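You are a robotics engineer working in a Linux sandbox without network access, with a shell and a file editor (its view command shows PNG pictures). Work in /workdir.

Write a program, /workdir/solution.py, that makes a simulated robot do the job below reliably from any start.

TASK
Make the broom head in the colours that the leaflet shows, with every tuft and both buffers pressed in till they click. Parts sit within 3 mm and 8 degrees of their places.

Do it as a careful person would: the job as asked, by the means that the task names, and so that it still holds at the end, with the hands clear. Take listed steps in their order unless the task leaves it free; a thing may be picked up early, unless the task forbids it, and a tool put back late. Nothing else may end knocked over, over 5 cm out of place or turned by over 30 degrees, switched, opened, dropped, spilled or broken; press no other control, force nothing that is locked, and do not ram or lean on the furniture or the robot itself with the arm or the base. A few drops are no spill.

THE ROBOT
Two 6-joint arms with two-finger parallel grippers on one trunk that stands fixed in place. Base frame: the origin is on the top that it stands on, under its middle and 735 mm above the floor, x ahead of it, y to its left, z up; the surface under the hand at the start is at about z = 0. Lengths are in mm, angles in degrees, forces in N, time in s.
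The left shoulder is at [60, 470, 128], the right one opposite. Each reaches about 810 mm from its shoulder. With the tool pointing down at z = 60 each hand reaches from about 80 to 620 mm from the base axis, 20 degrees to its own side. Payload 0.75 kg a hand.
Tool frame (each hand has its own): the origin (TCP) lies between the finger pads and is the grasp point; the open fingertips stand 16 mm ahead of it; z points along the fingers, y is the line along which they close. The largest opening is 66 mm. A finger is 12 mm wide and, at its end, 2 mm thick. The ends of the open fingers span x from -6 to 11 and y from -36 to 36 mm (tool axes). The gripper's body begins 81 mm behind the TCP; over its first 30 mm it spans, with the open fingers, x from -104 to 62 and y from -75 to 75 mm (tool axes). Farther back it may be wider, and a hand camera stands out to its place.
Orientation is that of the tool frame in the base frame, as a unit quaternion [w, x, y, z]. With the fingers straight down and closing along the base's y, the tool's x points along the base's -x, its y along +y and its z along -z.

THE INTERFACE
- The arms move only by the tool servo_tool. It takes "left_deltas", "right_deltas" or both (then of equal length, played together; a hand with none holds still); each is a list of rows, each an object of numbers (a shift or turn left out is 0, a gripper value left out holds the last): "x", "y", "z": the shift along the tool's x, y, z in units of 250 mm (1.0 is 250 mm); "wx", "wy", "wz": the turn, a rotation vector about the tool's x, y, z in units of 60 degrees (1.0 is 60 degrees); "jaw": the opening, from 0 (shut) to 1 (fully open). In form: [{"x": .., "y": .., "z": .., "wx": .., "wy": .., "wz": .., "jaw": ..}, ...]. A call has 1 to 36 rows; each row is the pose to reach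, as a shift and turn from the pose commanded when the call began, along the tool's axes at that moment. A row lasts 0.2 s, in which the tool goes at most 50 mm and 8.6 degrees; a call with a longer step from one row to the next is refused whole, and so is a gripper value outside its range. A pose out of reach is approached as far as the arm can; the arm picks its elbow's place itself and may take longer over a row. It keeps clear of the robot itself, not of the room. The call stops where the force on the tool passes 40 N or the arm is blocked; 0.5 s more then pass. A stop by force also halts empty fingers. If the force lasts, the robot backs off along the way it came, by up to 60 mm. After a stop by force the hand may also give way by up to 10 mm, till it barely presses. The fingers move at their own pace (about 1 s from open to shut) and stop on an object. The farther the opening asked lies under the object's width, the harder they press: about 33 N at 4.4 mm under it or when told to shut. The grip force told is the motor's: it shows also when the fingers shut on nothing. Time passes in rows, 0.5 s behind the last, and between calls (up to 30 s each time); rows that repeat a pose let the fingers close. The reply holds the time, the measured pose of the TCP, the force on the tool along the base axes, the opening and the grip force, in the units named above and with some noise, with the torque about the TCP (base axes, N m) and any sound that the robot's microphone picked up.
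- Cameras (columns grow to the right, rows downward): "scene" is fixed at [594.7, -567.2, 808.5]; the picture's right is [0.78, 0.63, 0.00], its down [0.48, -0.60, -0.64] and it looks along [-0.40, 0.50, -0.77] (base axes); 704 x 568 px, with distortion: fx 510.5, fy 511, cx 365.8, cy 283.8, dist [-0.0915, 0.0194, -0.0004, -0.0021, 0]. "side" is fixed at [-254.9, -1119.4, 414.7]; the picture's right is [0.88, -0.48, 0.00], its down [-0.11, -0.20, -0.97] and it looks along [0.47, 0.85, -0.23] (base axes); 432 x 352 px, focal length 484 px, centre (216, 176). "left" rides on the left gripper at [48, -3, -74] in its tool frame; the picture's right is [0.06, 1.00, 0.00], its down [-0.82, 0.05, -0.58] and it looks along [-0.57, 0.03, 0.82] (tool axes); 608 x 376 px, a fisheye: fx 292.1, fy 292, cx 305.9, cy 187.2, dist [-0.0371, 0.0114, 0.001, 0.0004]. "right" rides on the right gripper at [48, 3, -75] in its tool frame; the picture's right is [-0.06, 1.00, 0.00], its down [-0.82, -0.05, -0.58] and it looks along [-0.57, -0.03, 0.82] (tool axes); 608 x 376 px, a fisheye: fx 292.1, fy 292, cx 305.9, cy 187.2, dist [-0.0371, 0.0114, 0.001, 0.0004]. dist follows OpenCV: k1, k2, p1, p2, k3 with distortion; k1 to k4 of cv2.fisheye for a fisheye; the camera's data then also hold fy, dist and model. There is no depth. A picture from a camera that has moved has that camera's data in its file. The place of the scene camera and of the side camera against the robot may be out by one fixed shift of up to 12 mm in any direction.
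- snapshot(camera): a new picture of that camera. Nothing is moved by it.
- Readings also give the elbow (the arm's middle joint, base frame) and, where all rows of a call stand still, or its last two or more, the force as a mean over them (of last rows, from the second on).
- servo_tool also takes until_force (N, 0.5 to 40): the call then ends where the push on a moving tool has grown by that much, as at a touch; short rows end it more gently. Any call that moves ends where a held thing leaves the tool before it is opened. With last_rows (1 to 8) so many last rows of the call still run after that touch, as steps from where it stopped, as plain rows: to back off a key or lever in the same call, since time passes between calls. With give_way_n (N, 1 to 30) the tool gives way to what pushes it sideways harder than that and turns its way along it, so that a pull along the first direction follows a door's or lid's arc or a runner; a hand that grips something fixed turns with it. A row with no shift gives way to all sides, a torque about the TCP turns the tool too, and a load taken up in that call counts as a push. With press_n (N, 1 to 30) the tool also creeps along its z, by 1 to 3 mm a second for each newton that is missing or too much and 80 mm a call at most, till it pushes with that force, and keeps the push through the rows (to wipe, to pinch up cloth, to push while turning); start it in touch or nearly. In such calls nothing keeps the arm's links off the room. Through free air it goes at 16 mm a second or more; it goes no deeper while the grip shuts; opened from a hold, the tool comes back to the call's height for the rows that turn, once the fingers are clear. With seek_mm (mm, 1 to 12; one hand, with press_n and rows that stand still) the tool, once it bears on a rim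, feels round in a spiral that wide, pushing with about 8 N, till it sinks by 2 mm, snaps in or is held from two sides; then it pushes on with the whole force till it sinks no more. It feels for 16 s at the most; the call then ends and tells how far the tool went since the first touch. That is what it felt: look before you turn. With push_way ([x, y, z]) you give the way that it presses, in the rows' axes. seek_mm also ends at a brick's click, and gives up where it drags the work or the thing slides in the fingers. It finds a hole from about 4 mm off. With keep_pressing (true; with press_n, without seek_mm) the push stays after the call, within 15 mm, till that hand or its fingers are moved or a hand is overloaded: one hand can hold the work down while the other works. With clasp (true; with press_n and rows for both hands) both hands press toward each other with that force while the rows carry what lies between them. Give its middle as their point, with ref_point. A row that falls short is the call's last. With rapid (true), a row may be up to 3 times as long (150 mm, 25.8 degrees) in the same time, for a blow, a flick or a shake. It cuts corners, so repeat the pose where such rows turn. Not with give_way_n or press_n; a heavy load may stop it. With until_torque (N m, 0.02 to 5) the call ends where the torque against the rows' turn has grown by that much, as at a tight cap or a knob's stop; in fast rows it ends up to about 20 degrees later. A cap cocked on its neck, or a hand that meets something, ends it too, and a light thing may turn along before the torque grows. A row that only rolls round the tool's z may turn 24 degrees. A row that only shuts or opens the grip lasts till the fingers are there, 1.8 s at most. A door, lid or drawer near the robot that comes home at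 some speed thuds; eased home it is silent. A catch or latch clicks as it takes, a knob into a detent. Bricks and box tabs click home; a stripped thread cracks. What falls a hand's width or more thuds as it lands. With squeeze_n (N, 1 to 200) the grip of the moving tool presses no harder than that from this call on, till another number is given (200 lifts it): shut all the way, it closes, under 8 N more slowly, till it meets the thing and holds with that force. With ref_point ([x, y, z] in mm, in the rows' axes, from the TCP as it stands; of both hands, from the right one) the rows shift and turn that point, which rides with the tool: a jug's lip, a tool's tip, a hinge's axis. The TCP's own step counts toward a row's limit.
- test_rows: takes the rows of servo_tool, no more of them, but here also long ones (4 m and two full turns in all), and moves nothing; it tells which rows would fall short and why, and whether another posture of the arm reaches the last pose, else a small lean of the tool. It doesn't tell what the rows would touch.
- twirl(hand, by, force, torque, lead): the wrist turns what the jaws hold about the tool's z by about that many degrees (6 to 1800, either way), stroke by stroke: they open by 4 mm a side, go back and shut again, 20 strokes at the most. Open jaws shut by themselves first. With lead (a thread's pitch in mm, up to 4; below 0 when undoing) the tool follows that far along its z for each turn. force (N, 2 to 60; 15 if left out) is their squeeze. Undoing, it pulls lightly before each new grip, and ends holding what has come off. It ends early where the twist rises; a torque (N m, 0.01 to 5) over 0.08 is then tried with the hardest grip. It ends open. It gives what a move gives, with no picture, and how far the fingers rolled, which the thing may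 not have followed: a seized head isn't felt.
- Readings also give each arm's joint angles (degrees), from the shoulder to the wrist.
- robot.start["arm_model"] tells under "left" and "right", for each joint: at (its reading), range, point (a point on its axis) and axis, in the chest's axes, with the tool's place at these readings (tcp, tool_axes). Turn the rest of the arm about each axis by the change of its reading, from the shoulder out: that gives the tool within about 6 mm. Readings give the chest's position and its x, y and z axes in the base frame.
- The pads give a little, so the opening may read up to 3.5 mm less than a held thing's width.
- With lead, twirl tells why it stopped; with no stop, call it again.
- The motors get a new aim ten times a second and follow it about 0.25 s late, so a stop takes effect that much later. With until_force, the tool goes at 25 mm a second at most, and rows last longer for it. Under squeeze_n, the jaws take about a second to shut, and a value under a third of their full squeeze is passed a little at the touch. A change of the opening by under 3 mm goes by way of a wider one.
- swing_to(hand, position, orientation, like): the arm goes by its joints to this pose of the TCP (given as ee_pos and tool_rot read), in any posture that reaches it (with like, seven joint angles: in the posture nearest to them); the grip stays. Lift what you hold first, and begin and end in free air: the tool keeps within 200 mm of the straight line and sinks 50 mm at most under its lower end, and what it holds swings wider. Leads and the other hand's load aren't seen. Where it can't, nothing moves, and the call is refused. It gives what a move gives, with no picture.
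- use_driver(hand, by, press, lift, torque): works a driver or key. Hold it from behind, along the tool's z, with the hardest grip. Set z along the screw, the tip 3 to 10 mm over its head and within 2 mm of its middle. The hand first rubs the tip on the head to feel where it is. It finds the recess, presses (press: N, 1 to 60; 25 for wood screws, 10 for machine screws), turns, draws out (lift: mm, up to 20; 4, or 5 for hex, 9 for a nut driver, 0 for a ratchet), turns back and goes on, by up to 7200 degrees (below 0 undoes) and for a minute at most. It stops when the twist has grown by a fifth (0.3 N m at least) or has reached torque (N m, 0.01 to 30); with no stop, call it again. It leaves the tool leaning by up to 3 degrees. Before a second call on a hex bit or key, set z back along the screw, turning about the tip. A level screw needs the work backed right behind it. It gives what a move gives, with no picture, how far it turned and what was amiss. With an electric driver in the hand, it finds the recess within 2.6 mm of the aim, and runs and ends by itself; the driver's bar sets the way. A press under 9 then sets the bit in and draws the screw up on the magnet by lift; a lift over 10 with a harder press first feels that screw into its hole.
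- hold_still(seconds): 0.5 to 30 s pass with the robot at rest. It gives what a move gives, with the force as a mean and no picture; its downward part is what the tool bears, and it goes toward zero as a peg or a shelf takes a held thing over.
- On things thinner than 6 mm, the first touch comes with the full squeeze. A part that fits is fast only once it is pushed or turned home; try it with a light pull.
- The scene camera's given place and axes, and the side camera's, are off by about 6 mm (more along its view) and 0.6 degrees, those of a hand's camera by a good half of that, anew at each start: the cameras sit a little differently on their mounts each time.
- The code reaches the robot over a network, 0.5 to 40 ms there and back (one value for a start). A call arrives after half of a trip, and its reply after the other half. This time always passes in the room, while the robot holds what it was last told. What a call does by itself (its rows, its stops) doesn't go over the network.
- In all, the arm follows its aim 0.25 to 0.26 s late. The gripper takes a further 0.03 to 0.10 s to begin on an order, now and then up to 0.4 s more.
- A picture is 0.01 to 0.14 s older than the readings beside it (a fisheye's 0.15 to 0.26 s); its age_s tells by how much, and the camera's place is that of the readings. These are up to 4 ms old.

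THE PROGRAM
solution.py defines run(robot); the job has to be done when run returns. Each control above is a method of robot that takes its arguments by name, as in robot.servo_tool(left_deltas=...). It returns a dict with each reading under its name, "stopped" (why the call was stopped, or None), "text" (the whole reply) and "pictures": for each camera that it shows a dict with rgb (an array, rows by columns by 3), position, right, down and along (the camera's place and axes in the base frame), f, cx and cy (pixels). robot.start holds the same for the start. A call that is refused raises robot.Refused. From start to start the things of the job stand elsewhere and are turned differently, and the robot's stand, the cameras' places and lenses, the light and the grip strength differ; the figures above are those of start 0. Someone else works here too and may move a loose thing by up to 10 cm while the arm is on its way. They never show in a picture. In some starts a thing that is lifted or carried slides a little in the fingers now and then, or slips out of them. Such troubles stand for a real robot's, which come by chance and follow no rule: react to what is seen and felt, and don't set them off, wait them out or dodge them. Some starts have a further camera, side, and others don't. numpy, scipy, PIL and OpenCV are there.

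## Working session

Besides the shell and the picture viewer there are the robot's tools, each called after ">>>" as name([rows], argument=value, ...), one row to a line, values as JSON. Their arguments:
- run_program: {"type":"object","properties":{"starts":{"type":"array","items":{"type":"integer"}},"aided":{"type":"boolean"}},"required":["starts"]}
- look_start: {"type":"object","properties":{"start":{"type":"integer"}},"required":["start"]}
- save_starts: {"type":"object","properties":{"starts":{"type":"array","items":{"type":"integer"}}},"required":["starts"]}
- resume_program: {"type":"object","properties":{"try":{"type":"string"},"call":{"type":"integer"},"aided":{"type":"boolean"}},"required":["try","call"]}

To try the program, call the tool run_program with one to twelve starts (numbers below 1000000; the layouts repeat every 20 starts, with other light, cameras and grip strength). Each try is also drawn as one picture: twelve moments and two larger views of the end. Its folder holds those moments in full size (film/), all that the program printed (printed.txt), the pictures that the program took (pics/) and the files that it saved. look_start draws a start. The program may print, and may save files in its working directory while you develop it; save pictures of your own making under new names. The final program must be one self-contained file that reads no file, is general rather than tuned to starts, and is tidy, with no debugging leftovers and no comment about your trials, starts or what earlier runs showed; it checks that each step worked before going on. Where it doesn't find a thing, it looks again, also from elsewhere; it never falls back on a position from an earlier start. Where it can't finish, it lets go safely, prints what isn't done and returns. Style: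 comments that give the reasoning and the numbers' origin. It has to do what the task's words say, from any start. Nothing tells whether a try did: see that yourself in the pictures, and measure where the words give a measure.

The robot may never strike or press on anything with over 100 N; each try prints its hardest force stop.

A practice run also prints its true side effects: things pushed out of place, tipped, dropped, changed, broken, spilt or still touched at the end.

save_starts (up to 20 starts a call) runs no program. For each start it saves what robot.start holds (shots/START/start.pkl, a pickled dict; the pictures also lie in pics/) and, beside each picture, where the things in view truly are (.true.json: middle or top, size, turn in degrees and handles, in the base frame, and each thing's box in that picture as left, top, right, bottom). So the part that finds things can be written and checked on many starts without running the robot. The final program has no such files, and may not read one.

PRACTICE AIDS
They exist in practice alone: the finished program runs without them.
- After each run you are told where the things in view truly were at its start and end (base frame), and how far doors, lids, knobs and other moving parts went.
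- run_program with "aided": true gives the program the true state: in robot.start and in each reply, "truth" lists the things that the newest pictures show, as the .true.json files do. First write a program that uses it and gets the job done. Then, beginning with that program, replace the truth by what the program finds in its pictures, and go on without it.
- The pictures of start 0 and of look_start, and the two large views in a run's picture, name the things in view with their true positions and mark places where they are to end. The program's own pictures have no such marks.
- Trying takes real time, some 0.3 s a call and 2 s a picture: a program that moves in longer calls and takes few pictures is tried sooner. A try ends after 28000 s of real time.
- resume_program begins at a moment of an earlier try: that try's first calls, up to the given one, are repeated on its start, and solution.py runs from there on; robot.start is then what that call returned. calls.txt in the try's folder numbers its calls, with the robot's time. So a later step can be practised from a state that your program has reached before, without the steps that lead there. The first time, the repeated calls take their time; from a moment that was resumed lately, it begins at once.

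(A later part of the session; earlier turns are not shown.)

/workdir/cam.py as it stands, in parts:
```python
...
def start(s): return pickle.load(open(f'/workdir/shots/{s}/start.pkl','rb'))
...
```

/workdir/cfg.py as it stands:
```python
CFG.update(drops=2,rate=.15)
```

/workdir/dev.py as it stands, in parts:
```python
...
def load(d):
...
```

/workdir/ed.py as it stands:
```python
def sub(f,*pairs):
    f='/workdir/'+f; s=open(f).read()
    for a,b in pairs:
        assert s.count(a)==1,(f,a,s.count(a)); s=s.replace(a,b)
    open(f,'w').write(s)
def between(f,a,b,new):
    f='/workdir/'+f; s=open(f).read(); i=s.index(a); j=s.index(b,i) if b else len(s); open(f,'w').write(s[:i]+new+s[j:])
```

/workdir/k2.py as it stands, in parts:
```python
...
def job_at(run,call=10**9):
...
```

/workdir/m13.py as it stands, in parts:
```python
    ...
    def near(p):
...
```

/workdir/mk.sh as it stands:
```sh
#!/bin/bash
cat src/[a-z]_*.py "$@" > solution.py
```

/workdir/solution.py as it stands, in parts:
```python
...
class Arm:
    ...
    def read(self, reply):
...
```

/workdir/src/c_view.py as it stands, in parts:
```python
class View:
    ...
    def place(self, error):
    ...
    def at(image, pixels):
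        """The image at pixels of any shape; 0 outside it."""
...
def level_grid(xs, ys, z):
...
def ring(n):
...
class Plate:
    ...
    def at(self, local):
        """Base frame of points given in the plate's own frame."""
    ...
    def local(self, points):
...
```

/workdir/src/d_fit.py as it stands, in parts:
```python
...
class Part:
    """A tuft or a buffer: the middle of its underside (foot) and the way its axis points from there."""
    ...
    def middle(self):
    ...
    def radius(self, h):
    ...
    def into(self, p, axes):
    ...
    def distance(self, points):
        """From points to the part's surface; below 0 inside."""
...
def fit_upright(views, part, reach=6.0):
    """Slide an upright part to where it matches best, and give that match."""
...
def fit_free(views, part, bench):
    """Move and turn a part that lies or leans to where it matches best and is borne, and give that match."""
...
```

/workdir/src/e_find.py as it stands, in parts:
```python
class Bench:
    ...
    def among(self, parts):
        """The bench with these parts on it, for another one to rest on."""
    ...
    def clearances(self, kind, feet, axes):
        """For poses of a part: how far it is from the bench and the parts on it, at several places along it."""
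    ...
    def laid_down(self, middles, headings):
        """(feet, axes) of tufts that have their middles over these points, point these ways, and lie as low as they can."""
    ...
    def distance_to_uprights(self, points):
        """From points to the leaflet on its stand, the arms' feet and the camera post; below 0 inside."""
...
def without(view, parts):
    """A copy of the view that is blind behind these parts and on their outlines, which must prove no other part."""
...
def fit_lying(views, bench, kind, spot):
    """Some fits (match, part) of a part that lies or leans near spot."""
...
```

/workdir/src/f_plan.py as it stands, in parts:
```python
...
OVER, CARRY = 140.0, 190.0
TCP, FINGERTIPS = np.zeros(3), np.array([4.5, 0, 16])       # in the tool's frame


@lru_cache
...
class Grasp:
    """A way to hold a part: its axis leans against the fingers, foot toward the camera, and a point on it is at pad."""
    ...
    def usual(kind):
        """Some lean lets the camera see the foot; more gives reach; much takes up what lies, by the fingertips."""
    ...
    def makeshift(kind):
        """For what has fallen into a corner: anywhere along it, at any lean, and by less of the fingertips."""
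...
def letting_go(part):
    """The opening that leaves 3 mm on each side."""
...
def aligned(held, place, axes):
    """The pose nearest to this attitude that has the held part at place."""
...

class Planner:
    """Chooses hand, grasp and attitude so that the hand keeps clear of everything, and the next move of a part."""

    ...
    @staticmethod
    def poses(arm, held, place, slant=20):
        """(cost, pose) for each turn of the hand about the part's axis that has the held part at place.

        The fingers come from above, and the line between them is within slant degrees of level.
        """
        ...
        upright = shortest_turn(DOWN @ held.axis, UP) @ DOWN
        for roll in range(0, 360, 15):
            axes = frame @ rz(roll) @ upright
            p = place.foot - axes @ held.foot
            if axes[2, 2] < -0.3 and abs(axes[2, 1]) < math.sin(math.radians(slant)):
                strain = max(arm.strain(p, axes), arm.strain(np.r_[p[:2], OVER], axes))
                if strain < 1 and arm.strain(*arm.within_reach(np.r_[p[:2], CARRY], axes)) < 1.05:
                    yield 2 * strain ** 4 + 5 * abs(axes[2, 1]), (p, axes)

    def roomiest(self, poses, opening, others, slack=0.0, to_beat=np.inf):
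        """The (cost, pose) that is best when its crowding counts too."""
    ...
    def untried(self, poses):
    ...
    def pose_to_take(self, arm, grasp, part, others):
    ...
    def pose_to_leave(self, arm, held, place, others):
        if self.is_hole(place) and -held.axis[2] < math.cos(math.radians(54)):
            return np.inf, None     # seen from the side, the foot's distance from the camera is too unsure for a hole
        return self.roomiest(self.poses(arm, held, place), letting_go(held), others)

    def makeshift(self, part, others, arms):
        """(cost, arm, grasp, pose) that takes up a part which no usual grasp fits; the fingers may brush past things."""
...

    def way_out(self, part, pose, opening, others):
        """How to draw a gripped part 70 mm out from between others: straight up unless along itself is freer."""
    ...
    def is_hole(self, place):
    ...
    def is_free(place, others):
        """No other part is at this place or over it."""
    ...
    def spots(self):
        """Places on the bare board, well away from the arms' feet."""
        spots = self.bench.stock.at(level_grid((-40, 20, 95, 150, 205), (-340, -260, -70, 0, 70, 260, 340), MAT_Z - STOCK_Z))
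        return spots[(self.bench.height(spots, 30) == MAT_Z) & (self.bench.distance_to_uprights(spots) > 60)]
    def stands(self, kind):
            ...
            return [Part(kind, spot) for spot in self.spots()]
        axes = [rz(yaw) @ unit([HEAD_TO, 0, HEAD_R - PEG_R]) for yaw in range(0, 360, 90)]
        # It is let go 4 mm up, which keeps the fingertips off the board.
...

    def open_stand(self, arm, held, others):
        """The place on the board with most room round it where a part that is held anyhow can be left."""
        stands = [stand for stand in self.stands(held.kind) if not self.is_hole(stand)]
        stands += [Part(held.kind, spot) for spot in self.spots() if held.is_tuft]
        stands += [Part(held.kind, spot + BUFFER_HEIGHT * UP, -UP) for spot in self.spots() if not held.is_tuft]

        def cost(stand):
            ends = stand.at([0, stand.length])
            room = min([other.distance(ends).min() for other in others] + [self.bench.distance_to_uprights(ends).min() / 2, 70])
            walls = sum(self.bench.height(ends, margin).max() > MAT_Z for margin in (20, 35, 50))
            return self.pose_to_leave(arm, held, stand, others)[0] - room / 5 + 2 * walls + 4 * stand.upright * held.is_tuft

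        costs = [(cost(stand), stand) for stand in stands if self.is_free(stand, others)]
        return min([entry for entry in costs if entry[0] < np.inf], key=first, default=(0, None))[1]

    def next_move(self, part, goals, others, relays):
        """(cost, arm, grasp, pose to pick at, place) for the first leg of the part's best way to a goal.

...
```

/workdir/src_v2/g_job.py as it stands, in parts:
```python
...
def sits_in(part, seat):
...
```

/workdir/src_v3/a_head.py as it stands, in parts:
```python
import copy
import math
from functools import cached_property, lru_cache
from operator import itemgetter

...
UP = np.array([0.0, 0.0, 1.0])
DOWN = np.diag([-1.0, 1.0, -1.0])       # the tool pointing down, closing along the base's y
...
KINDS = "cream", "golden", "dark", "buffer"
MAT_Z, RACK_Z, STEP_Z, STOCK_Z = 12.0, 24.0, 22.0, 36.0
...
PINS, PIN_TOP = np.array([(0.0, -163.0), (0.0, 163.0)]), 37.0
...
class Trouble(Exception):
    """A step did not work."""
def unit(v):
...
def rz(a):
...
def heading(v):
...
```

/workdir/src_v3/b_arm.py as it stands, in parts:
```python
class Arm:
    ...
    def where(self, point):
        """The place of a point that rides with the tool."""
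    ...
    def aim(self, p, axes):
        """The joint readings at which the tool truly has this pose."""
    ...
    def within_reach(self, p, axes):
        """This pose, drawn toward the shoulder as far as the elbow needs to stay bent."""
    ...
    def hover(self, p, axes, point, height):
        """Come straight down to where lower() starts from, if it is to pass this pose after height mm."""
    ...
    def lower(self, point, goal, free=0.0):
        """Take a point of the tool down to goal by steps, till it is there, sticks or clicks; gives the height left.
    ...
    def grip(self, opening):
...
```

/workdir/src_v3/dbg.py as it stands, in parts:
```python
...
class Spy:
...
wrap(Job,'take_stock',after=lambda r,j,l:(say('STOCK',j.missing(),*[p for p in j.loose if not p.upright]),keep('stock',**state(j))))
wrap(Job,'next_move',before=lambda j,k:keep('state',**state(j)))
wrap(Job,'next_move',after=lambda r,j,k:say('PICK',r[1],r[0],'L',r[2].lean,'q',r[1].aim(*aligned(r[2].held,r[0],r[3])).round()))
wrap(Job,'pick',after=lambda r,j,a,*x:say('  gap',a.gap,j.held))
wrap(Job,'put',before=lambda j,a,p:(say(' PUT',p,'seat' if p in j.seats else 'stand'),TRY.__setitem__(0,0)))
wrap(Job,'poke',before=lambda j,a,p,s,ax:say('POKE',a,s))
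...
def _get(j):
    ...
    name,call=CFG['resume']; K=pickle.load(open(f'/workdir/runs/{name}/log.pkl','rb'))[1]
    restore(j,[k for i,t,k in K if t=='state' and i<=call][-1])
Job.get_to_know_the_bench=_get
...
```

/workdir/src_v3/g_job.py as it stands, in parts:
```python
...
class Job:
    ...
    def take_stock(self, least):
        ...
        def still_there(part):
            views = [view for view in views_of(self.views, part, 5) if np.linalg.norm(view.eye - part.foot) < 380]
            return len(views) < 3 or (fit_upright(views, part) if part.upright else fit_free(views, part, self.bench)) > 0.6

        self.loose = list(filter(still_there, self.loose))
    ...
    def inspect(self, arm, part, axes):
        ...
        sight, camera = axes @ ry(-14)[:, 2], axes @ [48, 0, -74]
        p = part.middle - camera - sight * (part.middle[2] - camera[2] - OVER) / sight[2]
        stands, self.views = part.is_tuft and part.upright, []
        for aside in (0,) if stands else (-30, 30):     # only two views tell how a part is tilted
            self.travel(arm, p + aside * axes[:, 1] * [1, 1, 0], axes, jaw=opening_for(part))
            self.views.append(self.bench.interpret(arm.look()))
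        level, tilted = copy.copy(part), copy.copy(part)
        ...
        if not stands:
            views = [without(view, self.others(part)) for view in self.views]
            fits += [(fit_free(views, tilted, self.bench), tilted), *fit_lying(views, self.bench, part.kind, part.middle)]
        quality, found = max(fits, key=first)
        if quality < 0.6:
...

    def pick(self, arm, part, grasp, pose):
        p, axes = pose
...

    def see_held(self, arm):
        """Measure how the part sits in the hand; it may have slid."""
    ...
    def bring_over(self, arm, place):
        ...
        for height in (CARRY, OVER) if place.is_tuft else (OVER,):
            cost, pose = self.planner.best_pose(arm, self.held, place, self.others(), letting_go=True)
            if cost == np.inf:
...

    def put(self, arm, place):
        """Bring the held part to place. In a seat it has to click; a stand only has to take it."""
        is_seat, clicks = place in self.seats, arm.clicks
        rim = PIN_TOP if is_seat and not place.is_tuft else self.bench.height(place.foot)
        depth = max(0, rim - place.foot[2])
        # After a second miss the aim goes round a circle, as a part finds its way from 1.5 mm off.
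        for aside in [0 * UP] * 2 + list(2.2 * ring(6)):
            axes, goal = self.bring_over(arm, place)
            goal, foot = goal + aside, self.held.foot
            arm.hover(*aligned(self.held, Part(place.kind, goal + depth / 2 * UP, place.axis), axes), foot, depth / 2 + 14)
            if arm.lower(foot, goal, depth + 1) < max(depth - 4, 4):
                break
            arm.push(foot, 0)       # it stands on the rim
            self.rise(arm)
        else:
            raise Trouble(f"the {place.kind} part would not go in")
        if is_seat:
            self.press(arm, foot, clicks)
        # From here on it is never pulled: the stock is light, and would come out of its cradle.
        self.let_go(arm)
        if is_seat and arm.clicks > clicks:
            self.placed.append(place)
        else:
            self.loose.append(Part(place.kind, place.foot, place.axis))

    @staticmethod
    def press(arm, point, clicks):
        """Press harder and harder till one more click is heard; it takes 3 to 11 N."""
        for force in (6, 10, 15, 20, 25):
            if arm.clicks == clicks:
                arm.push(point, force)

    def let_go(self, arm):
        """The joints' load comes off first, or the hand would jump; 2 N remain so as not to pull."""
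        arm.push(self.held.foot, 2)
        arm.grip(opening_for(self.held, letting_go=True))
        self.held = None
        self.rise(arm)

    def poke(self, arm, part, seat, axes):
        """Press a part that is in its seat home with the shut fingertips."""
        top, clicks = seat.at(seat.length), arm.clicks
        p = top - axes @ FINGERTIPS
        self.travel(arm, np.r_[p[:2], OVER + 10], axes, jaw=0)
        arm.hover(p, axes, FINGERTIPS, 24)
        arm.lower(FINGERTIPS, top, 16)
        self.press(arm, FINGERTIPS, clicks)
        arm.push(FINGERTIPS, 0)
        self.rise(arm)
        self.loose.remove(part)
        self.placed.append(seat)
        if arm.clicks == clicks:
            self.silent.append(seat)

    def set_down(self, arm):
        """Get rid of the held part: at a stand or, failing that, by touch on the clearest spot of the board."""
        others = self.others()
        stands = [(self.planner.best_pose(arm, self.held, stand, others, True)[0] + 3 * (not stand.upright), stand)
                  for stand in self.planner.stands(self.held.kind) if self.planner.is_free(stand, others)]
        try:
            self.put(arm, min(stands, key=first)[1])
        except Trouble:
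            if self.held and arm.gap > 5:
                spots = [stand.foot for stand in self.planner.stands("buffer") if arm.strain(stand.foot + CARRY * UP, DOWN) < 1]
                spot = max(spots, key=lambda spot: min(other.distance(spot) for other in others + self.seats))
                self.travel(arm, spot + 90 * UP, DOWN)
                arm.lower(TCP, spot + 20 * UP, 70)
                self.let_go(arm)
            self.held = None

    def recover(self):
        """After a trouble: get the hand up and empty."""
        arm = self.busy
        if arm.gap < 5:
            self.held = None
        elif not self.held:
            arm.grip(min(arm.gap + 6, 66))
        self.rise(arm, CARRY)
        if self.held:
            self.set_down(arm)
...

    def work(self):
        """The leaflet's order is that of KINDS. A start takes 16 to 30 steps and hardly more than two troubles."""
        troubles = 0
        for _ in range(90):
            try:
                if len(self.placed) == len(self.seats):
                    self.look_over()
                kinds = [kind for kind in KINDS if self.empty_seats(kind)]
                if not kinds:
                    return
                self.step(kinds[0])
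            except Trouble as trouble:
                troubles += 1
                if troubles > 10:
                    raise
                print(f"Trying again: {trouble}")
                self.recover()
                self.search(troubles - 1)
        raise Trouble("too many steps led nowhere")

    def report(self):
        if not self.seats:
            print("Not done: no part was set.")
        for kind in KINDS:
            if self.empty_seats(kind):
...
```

```bash
cd /workdir && python3 - <<'E'
from ed import *
sub('src/a_head.py',("import math\n","import math\nfrom collections import namedtuple\n"))
sub('src/f_plan.py',
('''class Planner:
    """Chooses''','''# One leg of a part's way: where the tool takes it up, and where it is to go (None: anywhere in the open).
Move = namedtuple("Move", "cost part arm grasp pose place", defaults=[None] * 5)


class Planner:
    """Chooses'''),
('''    def poses(arm, held, place, slant=20):''','''    def poses(arm, held, place, tilt=55, slant=20):'''),
('''        The fingers come from above, and the line between them is within slant degrees of level.''',
'''        The fingers point down within tilt degrees, and the line between them is level within slant.'''),
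('''            if axes[2, 2] < -0.3 and abs''','''            if -axes[2, 2] > math.cos(math.radians(tilt)) and abs'''),
('''        if self.is_hole(place) and -held.axis[2] < math.cos(math.radians(54)):
            return np.inf, None     # seen from the side, the foot's distance from the camera is too unsure for a hole
''',''))
between('src/f_plan.py','    def makeshift(self, part','    def way_out','''    def makeshift(self, part, others, arms, limit=np.inf):
        """The best move that takes up a part anyhow, if it costs less than limit; the fingers may brush past things."""
        best = Move(limit)
        for grasp in Grasp.makeshift(part.kind):
            for arm in arms:
                poses = self.untried(self.poses(arm, grasp.held, part, 45, 45))
                cost, pose = self.roomiest(poses, grasp.opening, others + [part], 2.0, best.cost - grasp.risk)
                best = min(best, Move(cost + grasp.risk, part, arm, grasp, pose), key=first)
        return best if best.pose else None

''')
between('src/f_plan.py','    def open_stand','    def next_move','''    def open_stand(self, arm, held, others):
        """The place on the board with most room where a held part can be left: lying, upright, or else as it hangs."""
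        hangs = DOWN @ held.axis
        lift = max(0, -hangs[2]) * held.length + math.hypot(*hangs[:2]) * held.radius(held.length)
        stands = [(0, stand) for stand in self.stands(held.kind) if not stand.upright]
        for spot in self.spots():
            stands += [(0, Part(held.kind, spot)), (10, Part(held.kind, spot + lift * UP, hangs))]

        def cost(stand):
            ends = stand.at([0, stand.length])
            room = min([other.distance(ends).min() for other in others] + [self.bench.distance_to_uprights(ends).min() / 2, 70])
            walls = sum(np.any(self.bench.height(ends + reach * ring(8)[:, None]) != MAT_Z) for reach in (20, 35, 50))
            return self.pose_to_leave(arm, held, stand, others)[0] - room / 5 + 2 * walls

        return min(((extra + cost(stand), stand) for extra, stand in stands), key=first)[1]

''')
between('src/f_plan.py','    def next_move',None,'''    def next_move(self, part, goals, others, relays=0):
        """The first leg of the part's best way to a goal by that many stands, found backward; None if there is none."""
        grasps = Grasp.usual(part.kind)

        @lru_cache(None)
        def way(arm, grasp, place, leaving):
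            if place.is_tuft and not (place.upright or grasp.by_tips):
                return np.inf, None
            if not leaving:
                return self.pose_to_take(arm, grasp, place, others)
            # The more a part leans in the hand, the less sure is its foot's place. A rack's holes forgive that.
            in_stock = place.upright and place.foot[2] > MAT_Z + 5
            return (np.inf, None) if in_stock and abs(grasp.lean) > 35 else self.pose_to_leave(arm, grasp.held, place, others)

        def best_leg(start, ends):
            best = Move(np.inf)
            for grasp in grasps:
                for arm in self.arms:
                    cost = abs(grasp.lean) / 10 + grasp.by_tips
                    if ends and cost + ends[0][0] < best.cost:
                        picking, pose = way(arm, grasp, start, False)
                        for rest, end in ends:
                            total = cost + picking + rest + math.dist(start.foot, end.foot) / 200
                            if total < best.cost:
                                best = min(best, Move(total + way(arm, grasp, end, True)[0], start, arm, grasp, pose, end), key=first)
            return best

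        ends = [(0, goal) for goal in goals if self.is_free(goal, others)]
        stands = [stand for stand in self.stands(part.kind) if relays and self.is_free(stand, others)]
        for _ in range(relays):
            ends = sorted([(best_leg(stand, ends).cost, stand) for stand in stands], key=first)
            ends = [end for end in ends if end[0] < np.inf]
        move = best_leg(part, ends)
        return move if move.pose else None

    def move_aside(self, part, others):
        stands = [stand for stand in self.stands(part.kind) if math.dist(stand.middle, part.middle) > 100]
        return self.next_move(part, stands, others) or self.makeshift(part, others, self.arms)


''')
sub('src/g_job.py',
('''            return len(views) < 3 or (fit_upright(views, part) if part.upright else fit_free(views, part, self.bench)) > 0.6
''','''            bench = self.bench.among(self.others(part))
            return len(views) < 3 or (fit_upright(views, part) if part.upright else fit_free(views, part, bench)) > 0.6
'''),
('''        p = part.middle - camera - sight * (part.middle[2] - camera[2] - OVER) / sight[2]
''','''        p = part.middle - camera + sight * (max(OVER - part.middle[2], 75) + camera[2]) / sight[2]
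'''),
("axes, jaw=opening_for(part))\n","axes, jaw=letting_go(part) + 8)\n"),
('''            views = [without(view, self.others(part)) for view in self.views]
            fits += [(fit_free(views, tilted, self.bench), tilted), *fit_lying(views, self.bench, part.kind, part.middle)]
''','''            views, bench = [without(view, self.others(part)) for view in self.views], self.bench.among(self.others(part))
            fits += [(fit_free(views, tilted, bench), tilted), *fit_lying(views, bench, part.kind, part.middle)]
'''),
("self.planner.best_pose(arm, self.held, place, self.others(), letting_go=True)","self.planner.pose_to_leave(arm, self.held, place, self.others())"),
("opening_for(self.held, letting_go=True)","letting_go(self.held)"))
between('src/g_job.py','    def pick(','    def see_held','''    def pick(self, move):
        _, part, arm, grasp, (p, axes), place = move
        self.travel(arm, np.r_[p[:2], max(OVER, p[2] + 40)], axes, jaw=grasp.opening)
        self.loose.remove(part)
        self.planner.shunned.append(move.pose)
        # A makeshift grasp has little to spare, so it is come to by small steps from over all that is near.
        tops = [other.at([0, other.length])[:, 2].max() for other in [part] + self.others() if other.distance(p) < 35]
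        height = 10 if place else np.clip(max(tops) + 32 - p[2], 10, 70)
        arm.hover(p, axes, TCP, height)
        if arm.lower(TCP, p, height - 10) > 3:
            raise Trouble(f"something is in the fingers' way to the {part.kind} part")
        taken = part.into(*arm.pose)
        arm.grip(0)
        if not -7 < arm.gap - grasp.width < 4:      # the pads give, so the opening reads too small
            raise Trouble(f"the fingers did not close on the {part.kind} part")
        self.planner.shunned.pop()
        self.held = Part(part.kind, taken.foot * [1, 0, 1], unit(taken.axis * [1, 0, 1]))       # the pads centre it
        if not part.upright:
            arm.move(arm.within_reach(p + self.planner.way_out(part, move.pose, grasp.width, self.others()), axes), step=10)

''')
between('src/g_job.py','    def put(','    def let_go','''    def put(self, arm, place):
        """Bring the held part into a hole or onto a pin. In a seat it has to click; a rack only has to take it."""
        is_seat, clicks = place in self.seats, arm.clicks
        depth = (self.bench.height(place.foot) if place.is_tuft else PIN_TOP) - place.foot[2]
        # After a second miss the aim goes round a circle, as a part finds its way from 1.5 mm off.
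        for aside in [0 * UP] * 2 + list(2.2 * ring(6)):
            axes, goal = self.bring_over(arm, place)
            goal, foot = goal + aside, self.held.foot
            arm.hover(*aligned(self.held, Part(place.kind, goal + depth / 2 * UP, place.axis), axes), foot, depth / 2 + 14)
            if arm.lower(foot, goal, depth + 1) < depth - 4:
                if not is_seat or self.press(arm, foot, goal, clicks) or not place.is_tuft or arm.where(foot)[2] < goal[2] + 5:
                    break
            arm.push(foot, 0)       # it stands on the rim, where it would topple
            self.rise(arm)
        else:
            raise Trouble(f"the {place.kind} part would not go in")
        # From here on it is never pulled: the stock is light, and would come out of its cradle.
        self.let_go(arm)
        if is_seat and arm.clicks > clicks:
            self.placed.append(place)
        else:
            self.loose.append(copy.copy(place))

    def lay(self, arm, place, doubt=0):
        """Leave the held part at a place on the board. It is lowered by touch, from doubt mm higher than usual."""
        _, pose = self.planner.pose_to_leave(arm, self.held, place, self.others())
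        if not pose:
            raise Trouble(f"no room to lay the {place.kind} part down")
        self.travel(arm, np.r_[pose[0][:2], OVER], pose[1])
        arm.hover(*pose, self.held.foot, 14 + doubt)
        arm.lower(self.held.foot, place.foot, 6 + doubt)
        self.let_go(arm)
        self.loose.append(copy.copy(place))

    def lay_anywhere(self, arm):
        """A part that is held anyhow may have swung, and hang lower than is thought."""
        self.lay(arm, self.planner.open_stand(arm, self.held, self.others()), 40)

    @staticmethod
    def press(arm, point, goal, clicks):
        """Press harder and harder till one more click is heard, which takes 3 to 20 N; tells whether it came."""
        for force in (6, 10, 15, 20, 25):
            if arm.clicks == clicks and arm.where(point)[2] > goal[2] - 6:      # any deeper, there is nothing to press
                arm.push(point, force)
        return arm.clicks > clicks

''')
between('src/g_job.py','    def poke(','    def work','''    def poke(self, arm, part, seat, axes):
        """Press a part that is in its seat home with the shut fingertips."""
        top, clicks = seat.at(seat.length), arm.clicks
        p = top - axes @ FINGERTIPS
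        self.travel(arm, np.r_[p[:2], OVER + 10], axes, jaw=0)
        arm.hover(p, axes, FINGERTIPS, 24)
        arm.lower(FINGERTIPS, top, 16)
        clicked = self.press(arm, FINGERTIPS, top, clicks)
        left = arm.where(FINGERTIPS)[2] - top[2]
        arm.push(FINGERTIPS, 0)
        self.rise(arm)
        if not clicked and abs(left) > 5:
            raise Trouble(f"the {part.kind} part could not be pressed home")
        self.loose.remove(part)
        self.placed.append(seat)
        if not clicked:
            self.silent.append(seat)

    def recover(self):
        """After a trouble: get the hand up and empty."""
        arm = self.busy
        if arm.gap < 5:
            self.held = None
        elif not self.held:
            arm.grip(min(arm.gap + 6, 66))
        self.rise(arm, CARRY)
        if self.held:
            self.lay_anywhere(arm)

    # The job

    def moves(self, kind):
        """Moves that bring a part of this kind nearer to its seat, the most wanted first; None where one is not possible."""
        plan, seats = self.planner, self.empty_seats(kind)
        # The outermost part goes first, which leaves the ones that both arms reach for the last seats.
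        parts = sorted((part for part in self.loose if part.kind == kind), key=lambda part: -abs(self.bench.stock.local(part.foot)[1]))
        for part in parts:
            yield from (plan.next_move(part, [seat], self.others(part)) for seat in seats if part.sits_in(seat))
        # What has fallen on the stock is taken off before more tufts wall it in.
        for part in self.loose:
            if any(part.distance(seat.at([10, 45, 80])).min() < 25 for seat in self.seats):
                yield plan.move_aside(part, self.others(part))
        # A part's tilt in the hand is known well enough for a seat only if it stood upright before.
        for relays in range(4):
            yield from (plan.next_move(part, seats, self.others(part), relays) for part in parts if relays or part.upright)
        yield from (plan.makeshift(part, self.others(part), self.arms, 12) for part in parts)
        for other in self.loose:
            if any(other is not part and math.dist(other.middle, part.middle) < 90 for part in parts):
                yield plan.move_aside(other, self.others(other))
        yield from (plan.makeshift(part, self.others(part), self.arms) for part in parts)

    def step(self, move):
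        """Carry out a move, unless the part turns out to lie so that it has to be planned anew."""
        _, part, arm, grasp, (_, axes), place = move
        self.inspect(arm, part, axes)
        if not place:
            move = self.planner.makeshift(part, self.others(part), [arm])
            if move:
                self.pick(move)
                self.lay_anywhere(arm)
        elif place in self.seats and part.sits_in(place):
            self.poke(arm, part, place, axes)
        elif part.upright or place not in self.seats:
            _, pose = self.planner.pose_to_take(arm, grasp, part, self.others(part))
            if pose:
                self.pick(move._replace(pose=pose))
                self.put(arm, place) if place in self.seats or self.planner.is_hole(place) else self.lay(arm, place)

''')
between('src/g_job.py','    def work','    def report','''    def work(self):
        """The leaflet's order is that of KINDS. Each of the 16 parts takes one to four moves."""
        troubles = 0
        for _ in range(90):
            try:
                if len(self.placed) == len(self.seats):
                    self.look_over()
                kinds = [kind for kind in KINDS if self.empty_seats(kind)]
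                if not kinds:
                    return
                move = next(filter(None, self.moves(kinds[0])), None)
                if not move:
                    raise Trouble(f"no {kinds[0]} part is found that can be brought to a seat")
                self.step(move)
            except Trouble as trouble:
                troubles += 1
                if troubles > 10:
                    raise
                print(f"Trying again: {trouble}")
                self.recover()
                self.search(troubles - 1)
        raise Trouble("too many moves led nowhere")

''')
sub('src/dbg.py',
("wrap(Job,'next_move',before=lambda j,k:keep('state',**state(j)))\n","wrap(Job,'moves',before=lambda j,k:keep('state',**state(j)))\n"),
("wrap(Job,'next_move',after=lambda r,j,k:say('PICK',r[1],r[0],'L',r[2].lean,'q',r[1].aim(*aligned(r[2].held,r[0],r[3])).round()))",
 "wrap(Job,'step',before=lambda j,m:say('PICK',m.arm,m.part,'L',str(m.grasp.lean)+('' if m.place else 'M%.0f'%m.cost),'q',m.arm.aim(*m.pose).round()))"),
("wrap(Job,'pick',after=lambda r,j,a,*x:say('  gap',a.gap,j.held))",
 "wrap(Job,'pick',before=lambda j,m:m.place or say('  makeshift',m.cost,m.grasp.held,'open',m.grasp.opening,m.grasp.width,m.pose[0],m.pose[1][:,2],m.pose[1][:,1]),after=lambda r,j,m:say('  gap',m.arm.gap,j.held))\nwrap(Job,'lay',before=lambda j,a,p,d=0:say(' PUT',p,'lay%d'%d))"),
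("'seat' if p in j.seats else 'stand'","'seat' if p in j.seats else 'rack'"))
E
sed -n '/def _chaos/,/^Job.travel/p' src/dbg.py; cat x5.py | head -50; cat > q2.py <<'E'
from k2 import *
import sys,os
# dry run of the move planner from a logged state
def dry(j):
    out=[]; t0=time.time()
    for n in range(40):
        kinds=[k for k in KINDS if j.empty_seats(k)]
        if not kinds: break
        t=time.time(); m=next(filter(None,j.moves(kinds[0])),None)
        if not m: out.append('STUCK'); break
        j.loose.remove(m.part); place=m.place or j.planner.open_stand(m.arm,m.grasp.held,j.others())
        (j.placed if place in j.seats else j.loose).append(place if place in j.seats else copy.copy(place))
        tag='' if place in j.seats else '>rack' if j.planner.is_hole(place) else '>lay'
        out.append(f"{m.part.kind[0]}{m.arm.name[0].upper()}{m.grasp.lean}{'' if m.place else 'M'}{tag}"+(f'({time.time()-t:.0f}s)' if time.time()-t>3 else ''))
    print('  ',*out,'%.0fs'%(time.time()-t0),flush=True)
for a in sys.argv[1:]:
    run,call=a.split(':'); run='018_start'+run; j=job_at(run,int(call)); f=f'/tmp/found_{run}_{call}.pkl'
    if os.path.exists(f):
        P,known=[[Part(*x) for x in l] for l in pickle.load(open(f,'rb'))]; j.loose=P+known[len(j.placed):]
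    print(a); dry(j)
E
(python3 q2.py 1:449 2:361 4:760 7:179 17:123 >/tmp/o1.txt 2>&1 & python3 q2.py 8:364 17:765 11:123 15:252 2:123 >/tmp/o2.txt 2>&1; wait); cat /tmp/o1.txt /tmp/o2.txt
```

```text
def _chaos(j,a,p,ax,jaw=None):
    if j.held and CFG.get('drops') and math.dist(a.pose[0][:2],p[:2])>60 and RNG.random()<CFG['rate']:
        CFG['drops']-=1; f=RNG.uniform(.1,1); q=a.pose[0]+f*(p-a.pose[0]); q[2]=p[2]; _travel(j,a,q,ax); a.grip(45); a.grip(0); say('PRINT dev drop',q)
        raise Trouble('dropped')
    _travel(j,a,p,ax,jaw)
Job.travel=_chaos

def _drop_work(j):
    variant=RNG.integers(2); todo=list(KINDS)
    def order(kind): return [kind]*len(j.empty_seats(kind))
    if variant:
        for kind in ['golden','dark','golden','dark','cream','cream']:
            try:
                part,arm,grasp,(near,axes),place=j.next_move(kind); j.pick(arm,part,grasp,axes); j.put(arm,place)
            except Trouble as t: print(t); j.recover()
    for kind in ['cream','buffer','cream','golden','dark','cream','buffer']+([] if variant else ['cream','golden','dark']):
        try:
            part,arm,grasp,(near,axes),place=j.next_move(kind); j.pick(arm,part,grasp,axes)
            f=RNG.uniform(-.3,1); p=near+max(f,0)*(place.foot-near); p[2]=CARRY if part.is_tuft else OVER
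            if f<0: j.rise(arm,RNG.uniform(100,150) if part.is_tuft else 70)
            else: j.travel(arm,p,axes)
            arm.grip(45); j.held=None; j.rise(arm,CARRY); say('DROP',arm.pose[0])
        except Trouble as t: print(t); j.recover()
    keep('dropped',**state(j))
    for nth in (0,1):
        for arm in j.arms: j.survey(arm,nth); keep('round',nth=nth,arm=arm.name)
Job.work=_drop_work
1:449
   gR-70M>lay gR14 gR14 gR68>lay(5s) gR48>rack gL14 dL14 dL14 dR14 dR14 bR8 bL18 11s
2:361
   gR50M>lay(4s) gR14 gR14 gL14 gR68>lay(4s) gR42>rack gR14 dR14 dL14 dL14 dR14 bR8 bL8 12s
4:760
   cR-110M>lay(7s) cR90>lay(4s) cR48>rack cR14 gR14 gR14 gR14 gR14 dR14 dL14 dR14 dR14 bL8 bR8 15s
7:179
   cL14 cL14 cR14 cL14 cR14 cL90M>lay(8s) cL90M>lay(9s) cL90M>lay(9s) cL90M>lay(9s) cL90M>lay(8s) cL90M>lay(8s) cL90M>lay(7s) cL90M>lay(7s) cL90M>lay(6s) cL90M>lay(6s) cL90M>lay(6s) cL90M>lay(6s) cL90M>lay(8s) cL90M>lay(7s) cL90M>lay(8s) cL90M>lay(7s) cL90M>lay(10s) cL90M>lay(9s) cL90M>lay(8s) cL90M>lay(9s) cL90M>lay(9s) cL90M>lay(10s) cL90M>lay(8s) cL90M>lay(8s) cL90M>lay(7s) cL90M>lay(7s) cL90M>lay(8s) cL90M>lay(8s) cL90M>lay(8s) cL90M>lay(7s) cL90M>lay(7s) cL90M>lay(8s) cL90M>lay(7s) cL90M>lay(7s) cL90M>lay(7s) 271s
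17:123
   cL14 cL14 cL14 cR14 cR14 cL35>rack cL14 gR14 gL14 gL14 gR14 dL14 dR14 dL14 dR14 bR8 bR18>lay bL8 6s
8:364
   gR14 gR14 gR22 dR14>rack(10s) dR14>rack(9s) gR-70M>lay(9s) gR48>rack gL22 dR14 dR14 dL14 STUCK 31s
17:765
   cL-110M>lay cR48>rack cL14 5s
11:123
   cL14 cL14 cL14 cL14 cR14 cR68>lay(5s) cR48>rack cR14 gR14 gL14 gR14 gL22 dL14 dR14 dL14 dR22 bR8 bR8>lay bL18 11s
15:252
   cL14 cR14 cL14 cL-90>lay(7s) cL42>rack cL14 gR14 gR14 gR14 gL14 dR14 dL14 dL14 dR14 bR8 bL8 12s
2:123
   cL14 cL14 cR14 cL14 cL14 cL35>rack cL14 gR14 gR14 gL14 gR68>lay(5s) gR42>rack gR14 dR14 dL14 dL14 dR14 bR8 bL8 12s
```

```bash
cd /workdir && cat > k4.py <<'E'
from k2 import *
j=job_at('018_start7',385); pl=j.planner; p=[p for p in j.loose if not p.upright][0]; O=j.others(p); st=j.bench.stock
print(st.place,[ (o.kind[0],st.local(o.foot)[:2].round().tolist()) for o in j.loose]); seats=j.empty_seats('cream'); print([st.local(s.foot) for s in seats])
holes=[s for s in pl.stands('cream') if s.upright and pl.is_free(s,O)]
for h in holes:
    m=pl.next_move(h,seats,O); print(st.local(h.foot).round(), m and (m.arm.name,m.grasp.lean,round(m.cost,1)), [(a.name[0],g.lean) for g in Grasp.usual('cream')[4:] for a in j.arms if pl.pose_to_leave(a,g.held,h,O)[1]])
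for s in pl.stands('cream'):
    if not s.upright and pl.is_free(s,O): print(st.local(s.middle)[:2].round(),round(heading(s.axis)),[(a.name[0]+str(g.lean)) for g in Grasp.usual('cream')[4:] for a in j.arms if pl.pose_to_take(a,g,s,O)[1]])
E
python3 k4.py | cut -c1-230
```

```text
[257.35  16.5   36.     0.23] [('b', [105.0, -84.0]), ('b', [53.0, 251.0]), ('d', [210.0, 225.0]), ('d', [112.0, -6.0]), ('g', [225.0, 69.0]), ('d', [3.0, 257.0]), ('g', [224.0, -29.0]), ('g', [49.0, -389.0]), ('d', [235.0, -349.0
[array([-21.,   0., -14.])]
[ 95. 140. -24.] ('left', 14, np.float64(4.8)) [('l', 35), ('l', 42), ('r', 42), ('l', 48)]
[ 95. 200. -24.] ('left', 14, np.float64(5.0)) [('l', 35), ('l', 42), ('l', 48)]
[ 95. 260. -24.] ('left', 14, np.float64(5.3)) [('l', 35), ('l', 42), ('l', 48)]
[ 95. 320. -24.] ('left', 14, np.float64(5.6)) [('l', 35), ('l', 42), ('l', 48)]
[155. 170. -24.] ('left', 14, np.float64(5.1)) [('l', 35), ('l', 42), ('l', 48)]
[155. 230. -24.] ('left', 14, np.float64(5.3)) [('l', 35), ('l', 42), ('l', 48)]
[155. 290. -24.] ('left', 14, np.float64(5.6)) [('l', 35), ('l', 42), ('l', 48)]
[  95. -320.  -24.] ('right', 14, np.float64(5.6)) [('r', 35), ('r', 42), ('r', 48)]
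[  95. -260.  -24.] ('right', 14, np.float64(5.3)) [('r', 35), ('r', 42), ('r', 48)]
[  95. -200.  -24.] ('right', 14, np.float64(5.0)) [('r', 35), ('r', 42), ('l', 48), ('r', 48)]
[  95. -140.  -24.] ('right', 14, np.float64(4.8)) [('l', 35), ('r', 35), ('l', 42), ('r', 42), ('l', 48), ('r', 48)]
[ 155. -290.  -24.] ('right', 14, np.float64(5.6)) [('r', 35), ('r', 42), ('r', 48)]
[ 155. -230.  -24.] ('right', 14, np.float64(5.3)) [('r', 35), ('r', 42), ('r', 48)]
[ 155. -170.  -24.] ('right', 14, np.float64(5.1)) [('r', 35), ('r', 42), ('l', 48), ('r', 48)]
[ -40. -340.] 0 ['r68', 'r90', 'r-90']
[ -40. -340.] 90 ['r48', 'r68', 'r90', 'r-90']
[ -40. -340.] 180 ['r90', 'r-90']
[ -40. -340.] -90 ['r90', 'r-90']
[ -40. -260.] 0 ['r48', 'r68', 'r90', 'r-90']
[ -40. -260.] 90 ['r68', 'r90', 'r-90']
[ -40. -260.] 180 ['r42', 'r48', 'r68', 'r90', 'r-90']
[ -40. -260.] -90 ['r90', 'r-90']
[-40. 260.] 90 ['l-90']
[-40. 260.] -90 ['l68', 'l90']
[-40. 340.] 0 ['l68', 'l90', 'l-90']
[-40. 340.] 90 ['l90', 'l-90']
[-40. 340.] 180 ['l90', 'l-90']
[-40. 340.] -90 ['l90', 'l-90']
[  20. -340.] 0 ['r90', 'r-90']
[  20. -340.] 90 ['r48', 'r68', 'r90', 'r-90']
[  20. -340.] 180 ['r90', 'r-90']
[  20. -340.] -90 []
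[  20. -260.] 0 ['r48', 'r68', 'r90', 'r-90']
[  20. -260.] 90 ['r68', 'r90', 'r-90']
[  20. -260.] 180 ['r42', 'r48', 'r68', 'r90', 'r-90']
[  20. -260.] -90 ['r90', 'r-90']
[ 20. 340.] 0 ['l68', 'l90', 'l-90']
[ 20. 340.] 90 ['l68', 'l90', 'l-90']
[ 20. 340.] 180 ['l90', 'l-90']
[ 20. 340.] -90 ['l90', 'l-90']
[150.   0.] 90 ['l68']
[150.   0.] -90 ['r48']
[150.  70.] 0 ['l90', 'l-90']
[150.  70.] 180 ['l90', 'l-90']
[ 205. -340.] 90 ['r68']
[ 205. -340.] -90 []
[205.  -0.] 0 []
[205.  -0.] 180 []
[205. 340.] 90 ['l68', 'l90', 'l-90']
[205. 340.] -90 ['l90', 'l-90']
```

```bash
cd /workdir && python3 - <<'E'
from ed import *
sub('src/f_plan.py',
('''        for roll in range(0, 360, 15):
            axes = frame @ rz(roll) @ upright
            p = place.foot - axes @ held.foot
            if -axes[2, 2] > math.cos(math.radians(tilt)) and abs(axes[2, 1]) < math.sin(math.radians(slant)):
                strain = max(arm.strain(p, axes), arm.strain(np.r_[p[:2], OVER], axes))
                if strain < 1 and arm.strain(*arm.within_reach(np.r_[p[:2], CARRY], axes)) < 1.05:
                    yield 2 * strain ** 4 + 5 * abs(axes[2, 1]), (p, axes)
''','''        turns = frame @ ROLLS @ upright
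        for axes in turns[(-turns[:, 2, 2] > math.cos(math.radians(tilt))) & (np.abs(turns[:, 2, 1]) < math.sin(math.radians(slant)))]:
            p = place.foot - axes @ held.foot
            strain = arm.strain(p, axes)
            if strain < 1 and arm.strain(np.r_[p[:2], OVER], axes) < 1 and arm.strain(*arm.within_reach(np.r_[p[:2], CARRY], axes)) < 1.05:
                yield 2 * strain ** 4 + 5 * abs(axes[2, 1]), (p, axes)
'''),
("       # in the tool's frame\n","       # in the tool's frame\nROLLS = np.array([rz(roll) for roll in range(0, 360, 15)])\n"),
("level_grid((-40, 20, 95, 150, 205), (-340, -260, -70, 0, 70, 260, 340), MAT_Z - STOCK_Z)",
 "level_grid((-40, 0, 35, 95, 135, 175, 212), (-350, -305, -255, -75, -38, 0, 38, 75, 255, 305, 350), MAT_Z - STOCK_Z)"),
("for yaw in range(0, 360, 90)]","for yaw in range(0, 360, 45)]"))
E
cat > q3.py <<'E'
from k2 import *
import sys,os
rng=np.random.default_rng(int(sys.argv[1]))
for n in range(int(sys.argv[2])):
    run='018_start%d'%rng.choice([1,2,4,6,7,8,10,11,15,17]); j=job_at(run,123); stage=rng.integers(0,14)
    order=[s for k in KINDS for s in j.seats if s.kind==k]
    for s in order[:stage]:
        p=max([p for p in j.loose if p.kind==s.kind],key=lambda p:abs(j.bench.stock.local(p.foot)[1])); j.loose.remove(p); j.placed.append(s)
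    kind=order[stage].kind; src=[p for p in j.loose if p.kind==kind]; p=src[rng.integers(len(src))]; j.loose.remove(p)
    for t in range(100):
        c=p.foot+rng.uniform(0,1)*(order[stage].foot-p.foot)+rng.normal(0,35,3); (f,),(a,)=j.bench.laid_down(c[None],rng.uniform(0,7,1)); q=Part(kind,f,a)
        if j.bench.among(j.others()).clearances(kind,f[None],a[None]).min()>-1.5 and j.bench.distance_to_uprights(q.at([0,80])).min()>12 and abs(j.bench.stock.local(c)[1])<480: break
    j.loose.append(q); out=[]; t0=time.time(); mine=q
    for step in range(14):
        m=next(filter(None,j.moves(kind)),None)
        if not m: out.append('STUCK'); break
        j.loose.remove(m.part); place=m.place or j.planner.open_stand(m.arm,m.grasp.held,j.others()); seat=place in j.seats
        new=place if seat else copy.copy(place); (j.placed if seat else j.loose).append(new)
        tag='' if seat else '>rack' if j.planner.is_hole(place) else '>lay'
        if m.part is mine or not seat: out.append(f"{'' if m.part is mine else '*'}{m.arm.name[0].upper()}{m.grasp.lean}{'' if m.place else 'M%.0f'%m.cost}{tag}")
        if m.part is mine:
            mine=new
            if seat: break
        if sum('M' in o for o in out)>2: out.append('LOOP'); break
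    print(run[9:],stage,j.bench.stock.local(q.middle).round(),round(heading(q.axis)),*out,'%.0fs'%(time.time()-t0),flush=True)
E
(timeout 560 python3 q3.py 1 22 >/tmp/o1.txt 2>&1 & timeout 560 python3 q3.py 2 22 >/tmp/o2.txt 2>&1; wait); cat /tmp/o1.txt /tmp/o2.txt
```

```text
7 7 [ 107. -265.   -2.] -28 R-90>lay R42>rack R14 9s
17 3 [-111. -109.  -26.] 111 R-90>lay R42>rack R14 10s
11 2 [119. -23. -14.] -114 R-90M8>lay R48>rack R14 16s
17 10 [   0. -136.   10.] -156 R35>rack R14 0s
10 7 [  54. -274.  -14.] 77 R90M6>lay R90>lay R42>rack R14 24s
11 7 [120. -84. -14.] -8 R68>lay R42>rack R14 12s
6 6 [  50. -325.  -14.] 113 R68>lay R42>rack L22 12s
4 6 [ 111. -169.   -2.] -167 R48>rack L14 5s
6 12 [ 88. -41. -10.] 2 L90>lay L42>rack L14 15s
7 8 [154. -13. -14.] 98 L-50M6>lay L14 16s
2 3 [155.  34. -14.] 151 L-70M11>lay L68>lay L42>rack L14 32s
1 0 [-11.  66.  10.] -69 L90>lay L90>lay L42>rack L14 11s
8 5 [170. -13. -14.] 114 L-90>lay L42>rack L14 10s
2 4 [51. -8.  0.] -55 R-110M9>lay R42>rack R14 6s
6 9 [-41.  66.   5.] -164 L90>lay L90>lay L42>rack L14 12s
8 7 [ 197. -131.  -14.] -52 R-90>lay R42>rack L14 11s
11 7 [53. 54.  0.] 50 L-110M8>lay L68>lay R42>rack R14 13s
2 13 [ 93.  10. -14.] 156 L90>lay L42>rack L14 13s
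11 13 [102.  67. -14.] 159 L90>lay L42>rack L14 10s
17 9 [185.  13. -14.] -103 R-90>lay R42>rack R14 11s
17 9 [ 84.  28. -10.] 30 L68>lay L42>rack L14 13s
6 10 [ 89.  -1. -10.] 7 L68>lay L42>rack L14 11s
15 3 [-74.  18. -14.] 75 L70M12>lay L48>rack L14 15s
4 12 [108. -24. -14.] 174 R90>lay L48>rack L14 11s
10 9 [105.  66. -14.] 157 L90>lay L42>rack L14 11s
1 2 [ 39. 137.   7.] 11 L90>lay L90>lay L42>rack L14 10s
6 3 [ -5. -56.  10.] -5 L110M7>lay L68>lay L42>rack L14 11s
8 9 [ 99. -54. -14.] -118 L90>lay L42>rack L14 10s
2 1 [ -6. -38.  10.] -111 R-70M4>lay R42>rack R14 8s
1 8 [  -7. -115.   10.] -157 R35>rack R14 1s
8 13 [191. 110.  -9.] 119 L48>rack L14 5s
7 12 [181. 216.  -5.] 44 L-90>lay L42>rack L14 15s
11 11 [ -4. 171.  -4.] 156 L42>rack L14 1s
17 5 [ 98.  -3. -14.] 177 R90>lay R42>rack R14 15s
11 4 [ 59.  26. -14.] 84 L-70M12>lay L68>lay L42>rack L14 28s
10 13 [ 64.  89. -14.] -92 L90M11>lay L48>rack L14 21s
8 13 [158.  68. -14.] 179 L-90>lay L42>rack L14 12s
17 8 [238.  54. -14.] 103 L-70M5>lay L42>rack L14 23s
2 6 [  82. -361.   -6.] -103 R-90>lay R42>rack R14 21s
15 8 [  27. -109.   10.] -109 R-90>lay R-90>lay R42>rack R14 11s
6 9 [ 129. -103.  -14.] 6 *R14>rack *R14>rack L90M25>lay L68>lay L42>rack L14 53s
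4 10 [ 135. -320.   -2.] 26 R48>rack L14 4s
15 10 [117. -96.  -8.] -73 R35>rack R14 3s
4 3 [ 13. -59.   9.] -165 R35>rack R14 0s
```

```bash
cd /workdir && sed -i "s/if t=='state' and i<=call/if t in('state','dropped') and i<=call/" src/dbg.py && echo "CFG.update(drops=3,rate=.15)" > cfg.py && ./mk.sh src/dbg.py cfg.py && python3 -c "
import ast,builtins,sys
src=open('solution.py').read(); t=ast.parse(src); ns={}; exec(compile(src,'s','exec'),ns)
names={n.id for n in ast.walk(t) if isinstance(n,ast.Name) and isinstance(n.ctx,ast.Load)}
bound={n.id for n in ast.walk(t) if isinstance(n,ast.Name) and not isinstance(n.ctx,ast.Load)}|{a.arg for n in ast.walk(t) if isinstance(n,ast.arguments) for a in n.args+n.kwonlyargs+[x for x in (n.vararg,n.kwarg) if x]}|{n.name for n in ast.walk(t) if isinstance(n,(ast.FunctionDef,ast.ClassDef,ast.ExceptHandler))}
print('undefined',names-bound-set(ns)-set(dir(builtins)))
attrs={n.attr for n in ast.walk(t) if isinstance(n,ast.Attribute)}
print('unused defs',[n.name for n in ast.walk(t) if isinstance(n,ast.FunctionDef) and n.name not in attrs|names and not n.name.startswith('__')])
" | tee /tmp/lint.txt
```

```text
undefined set()
unused defs []
```

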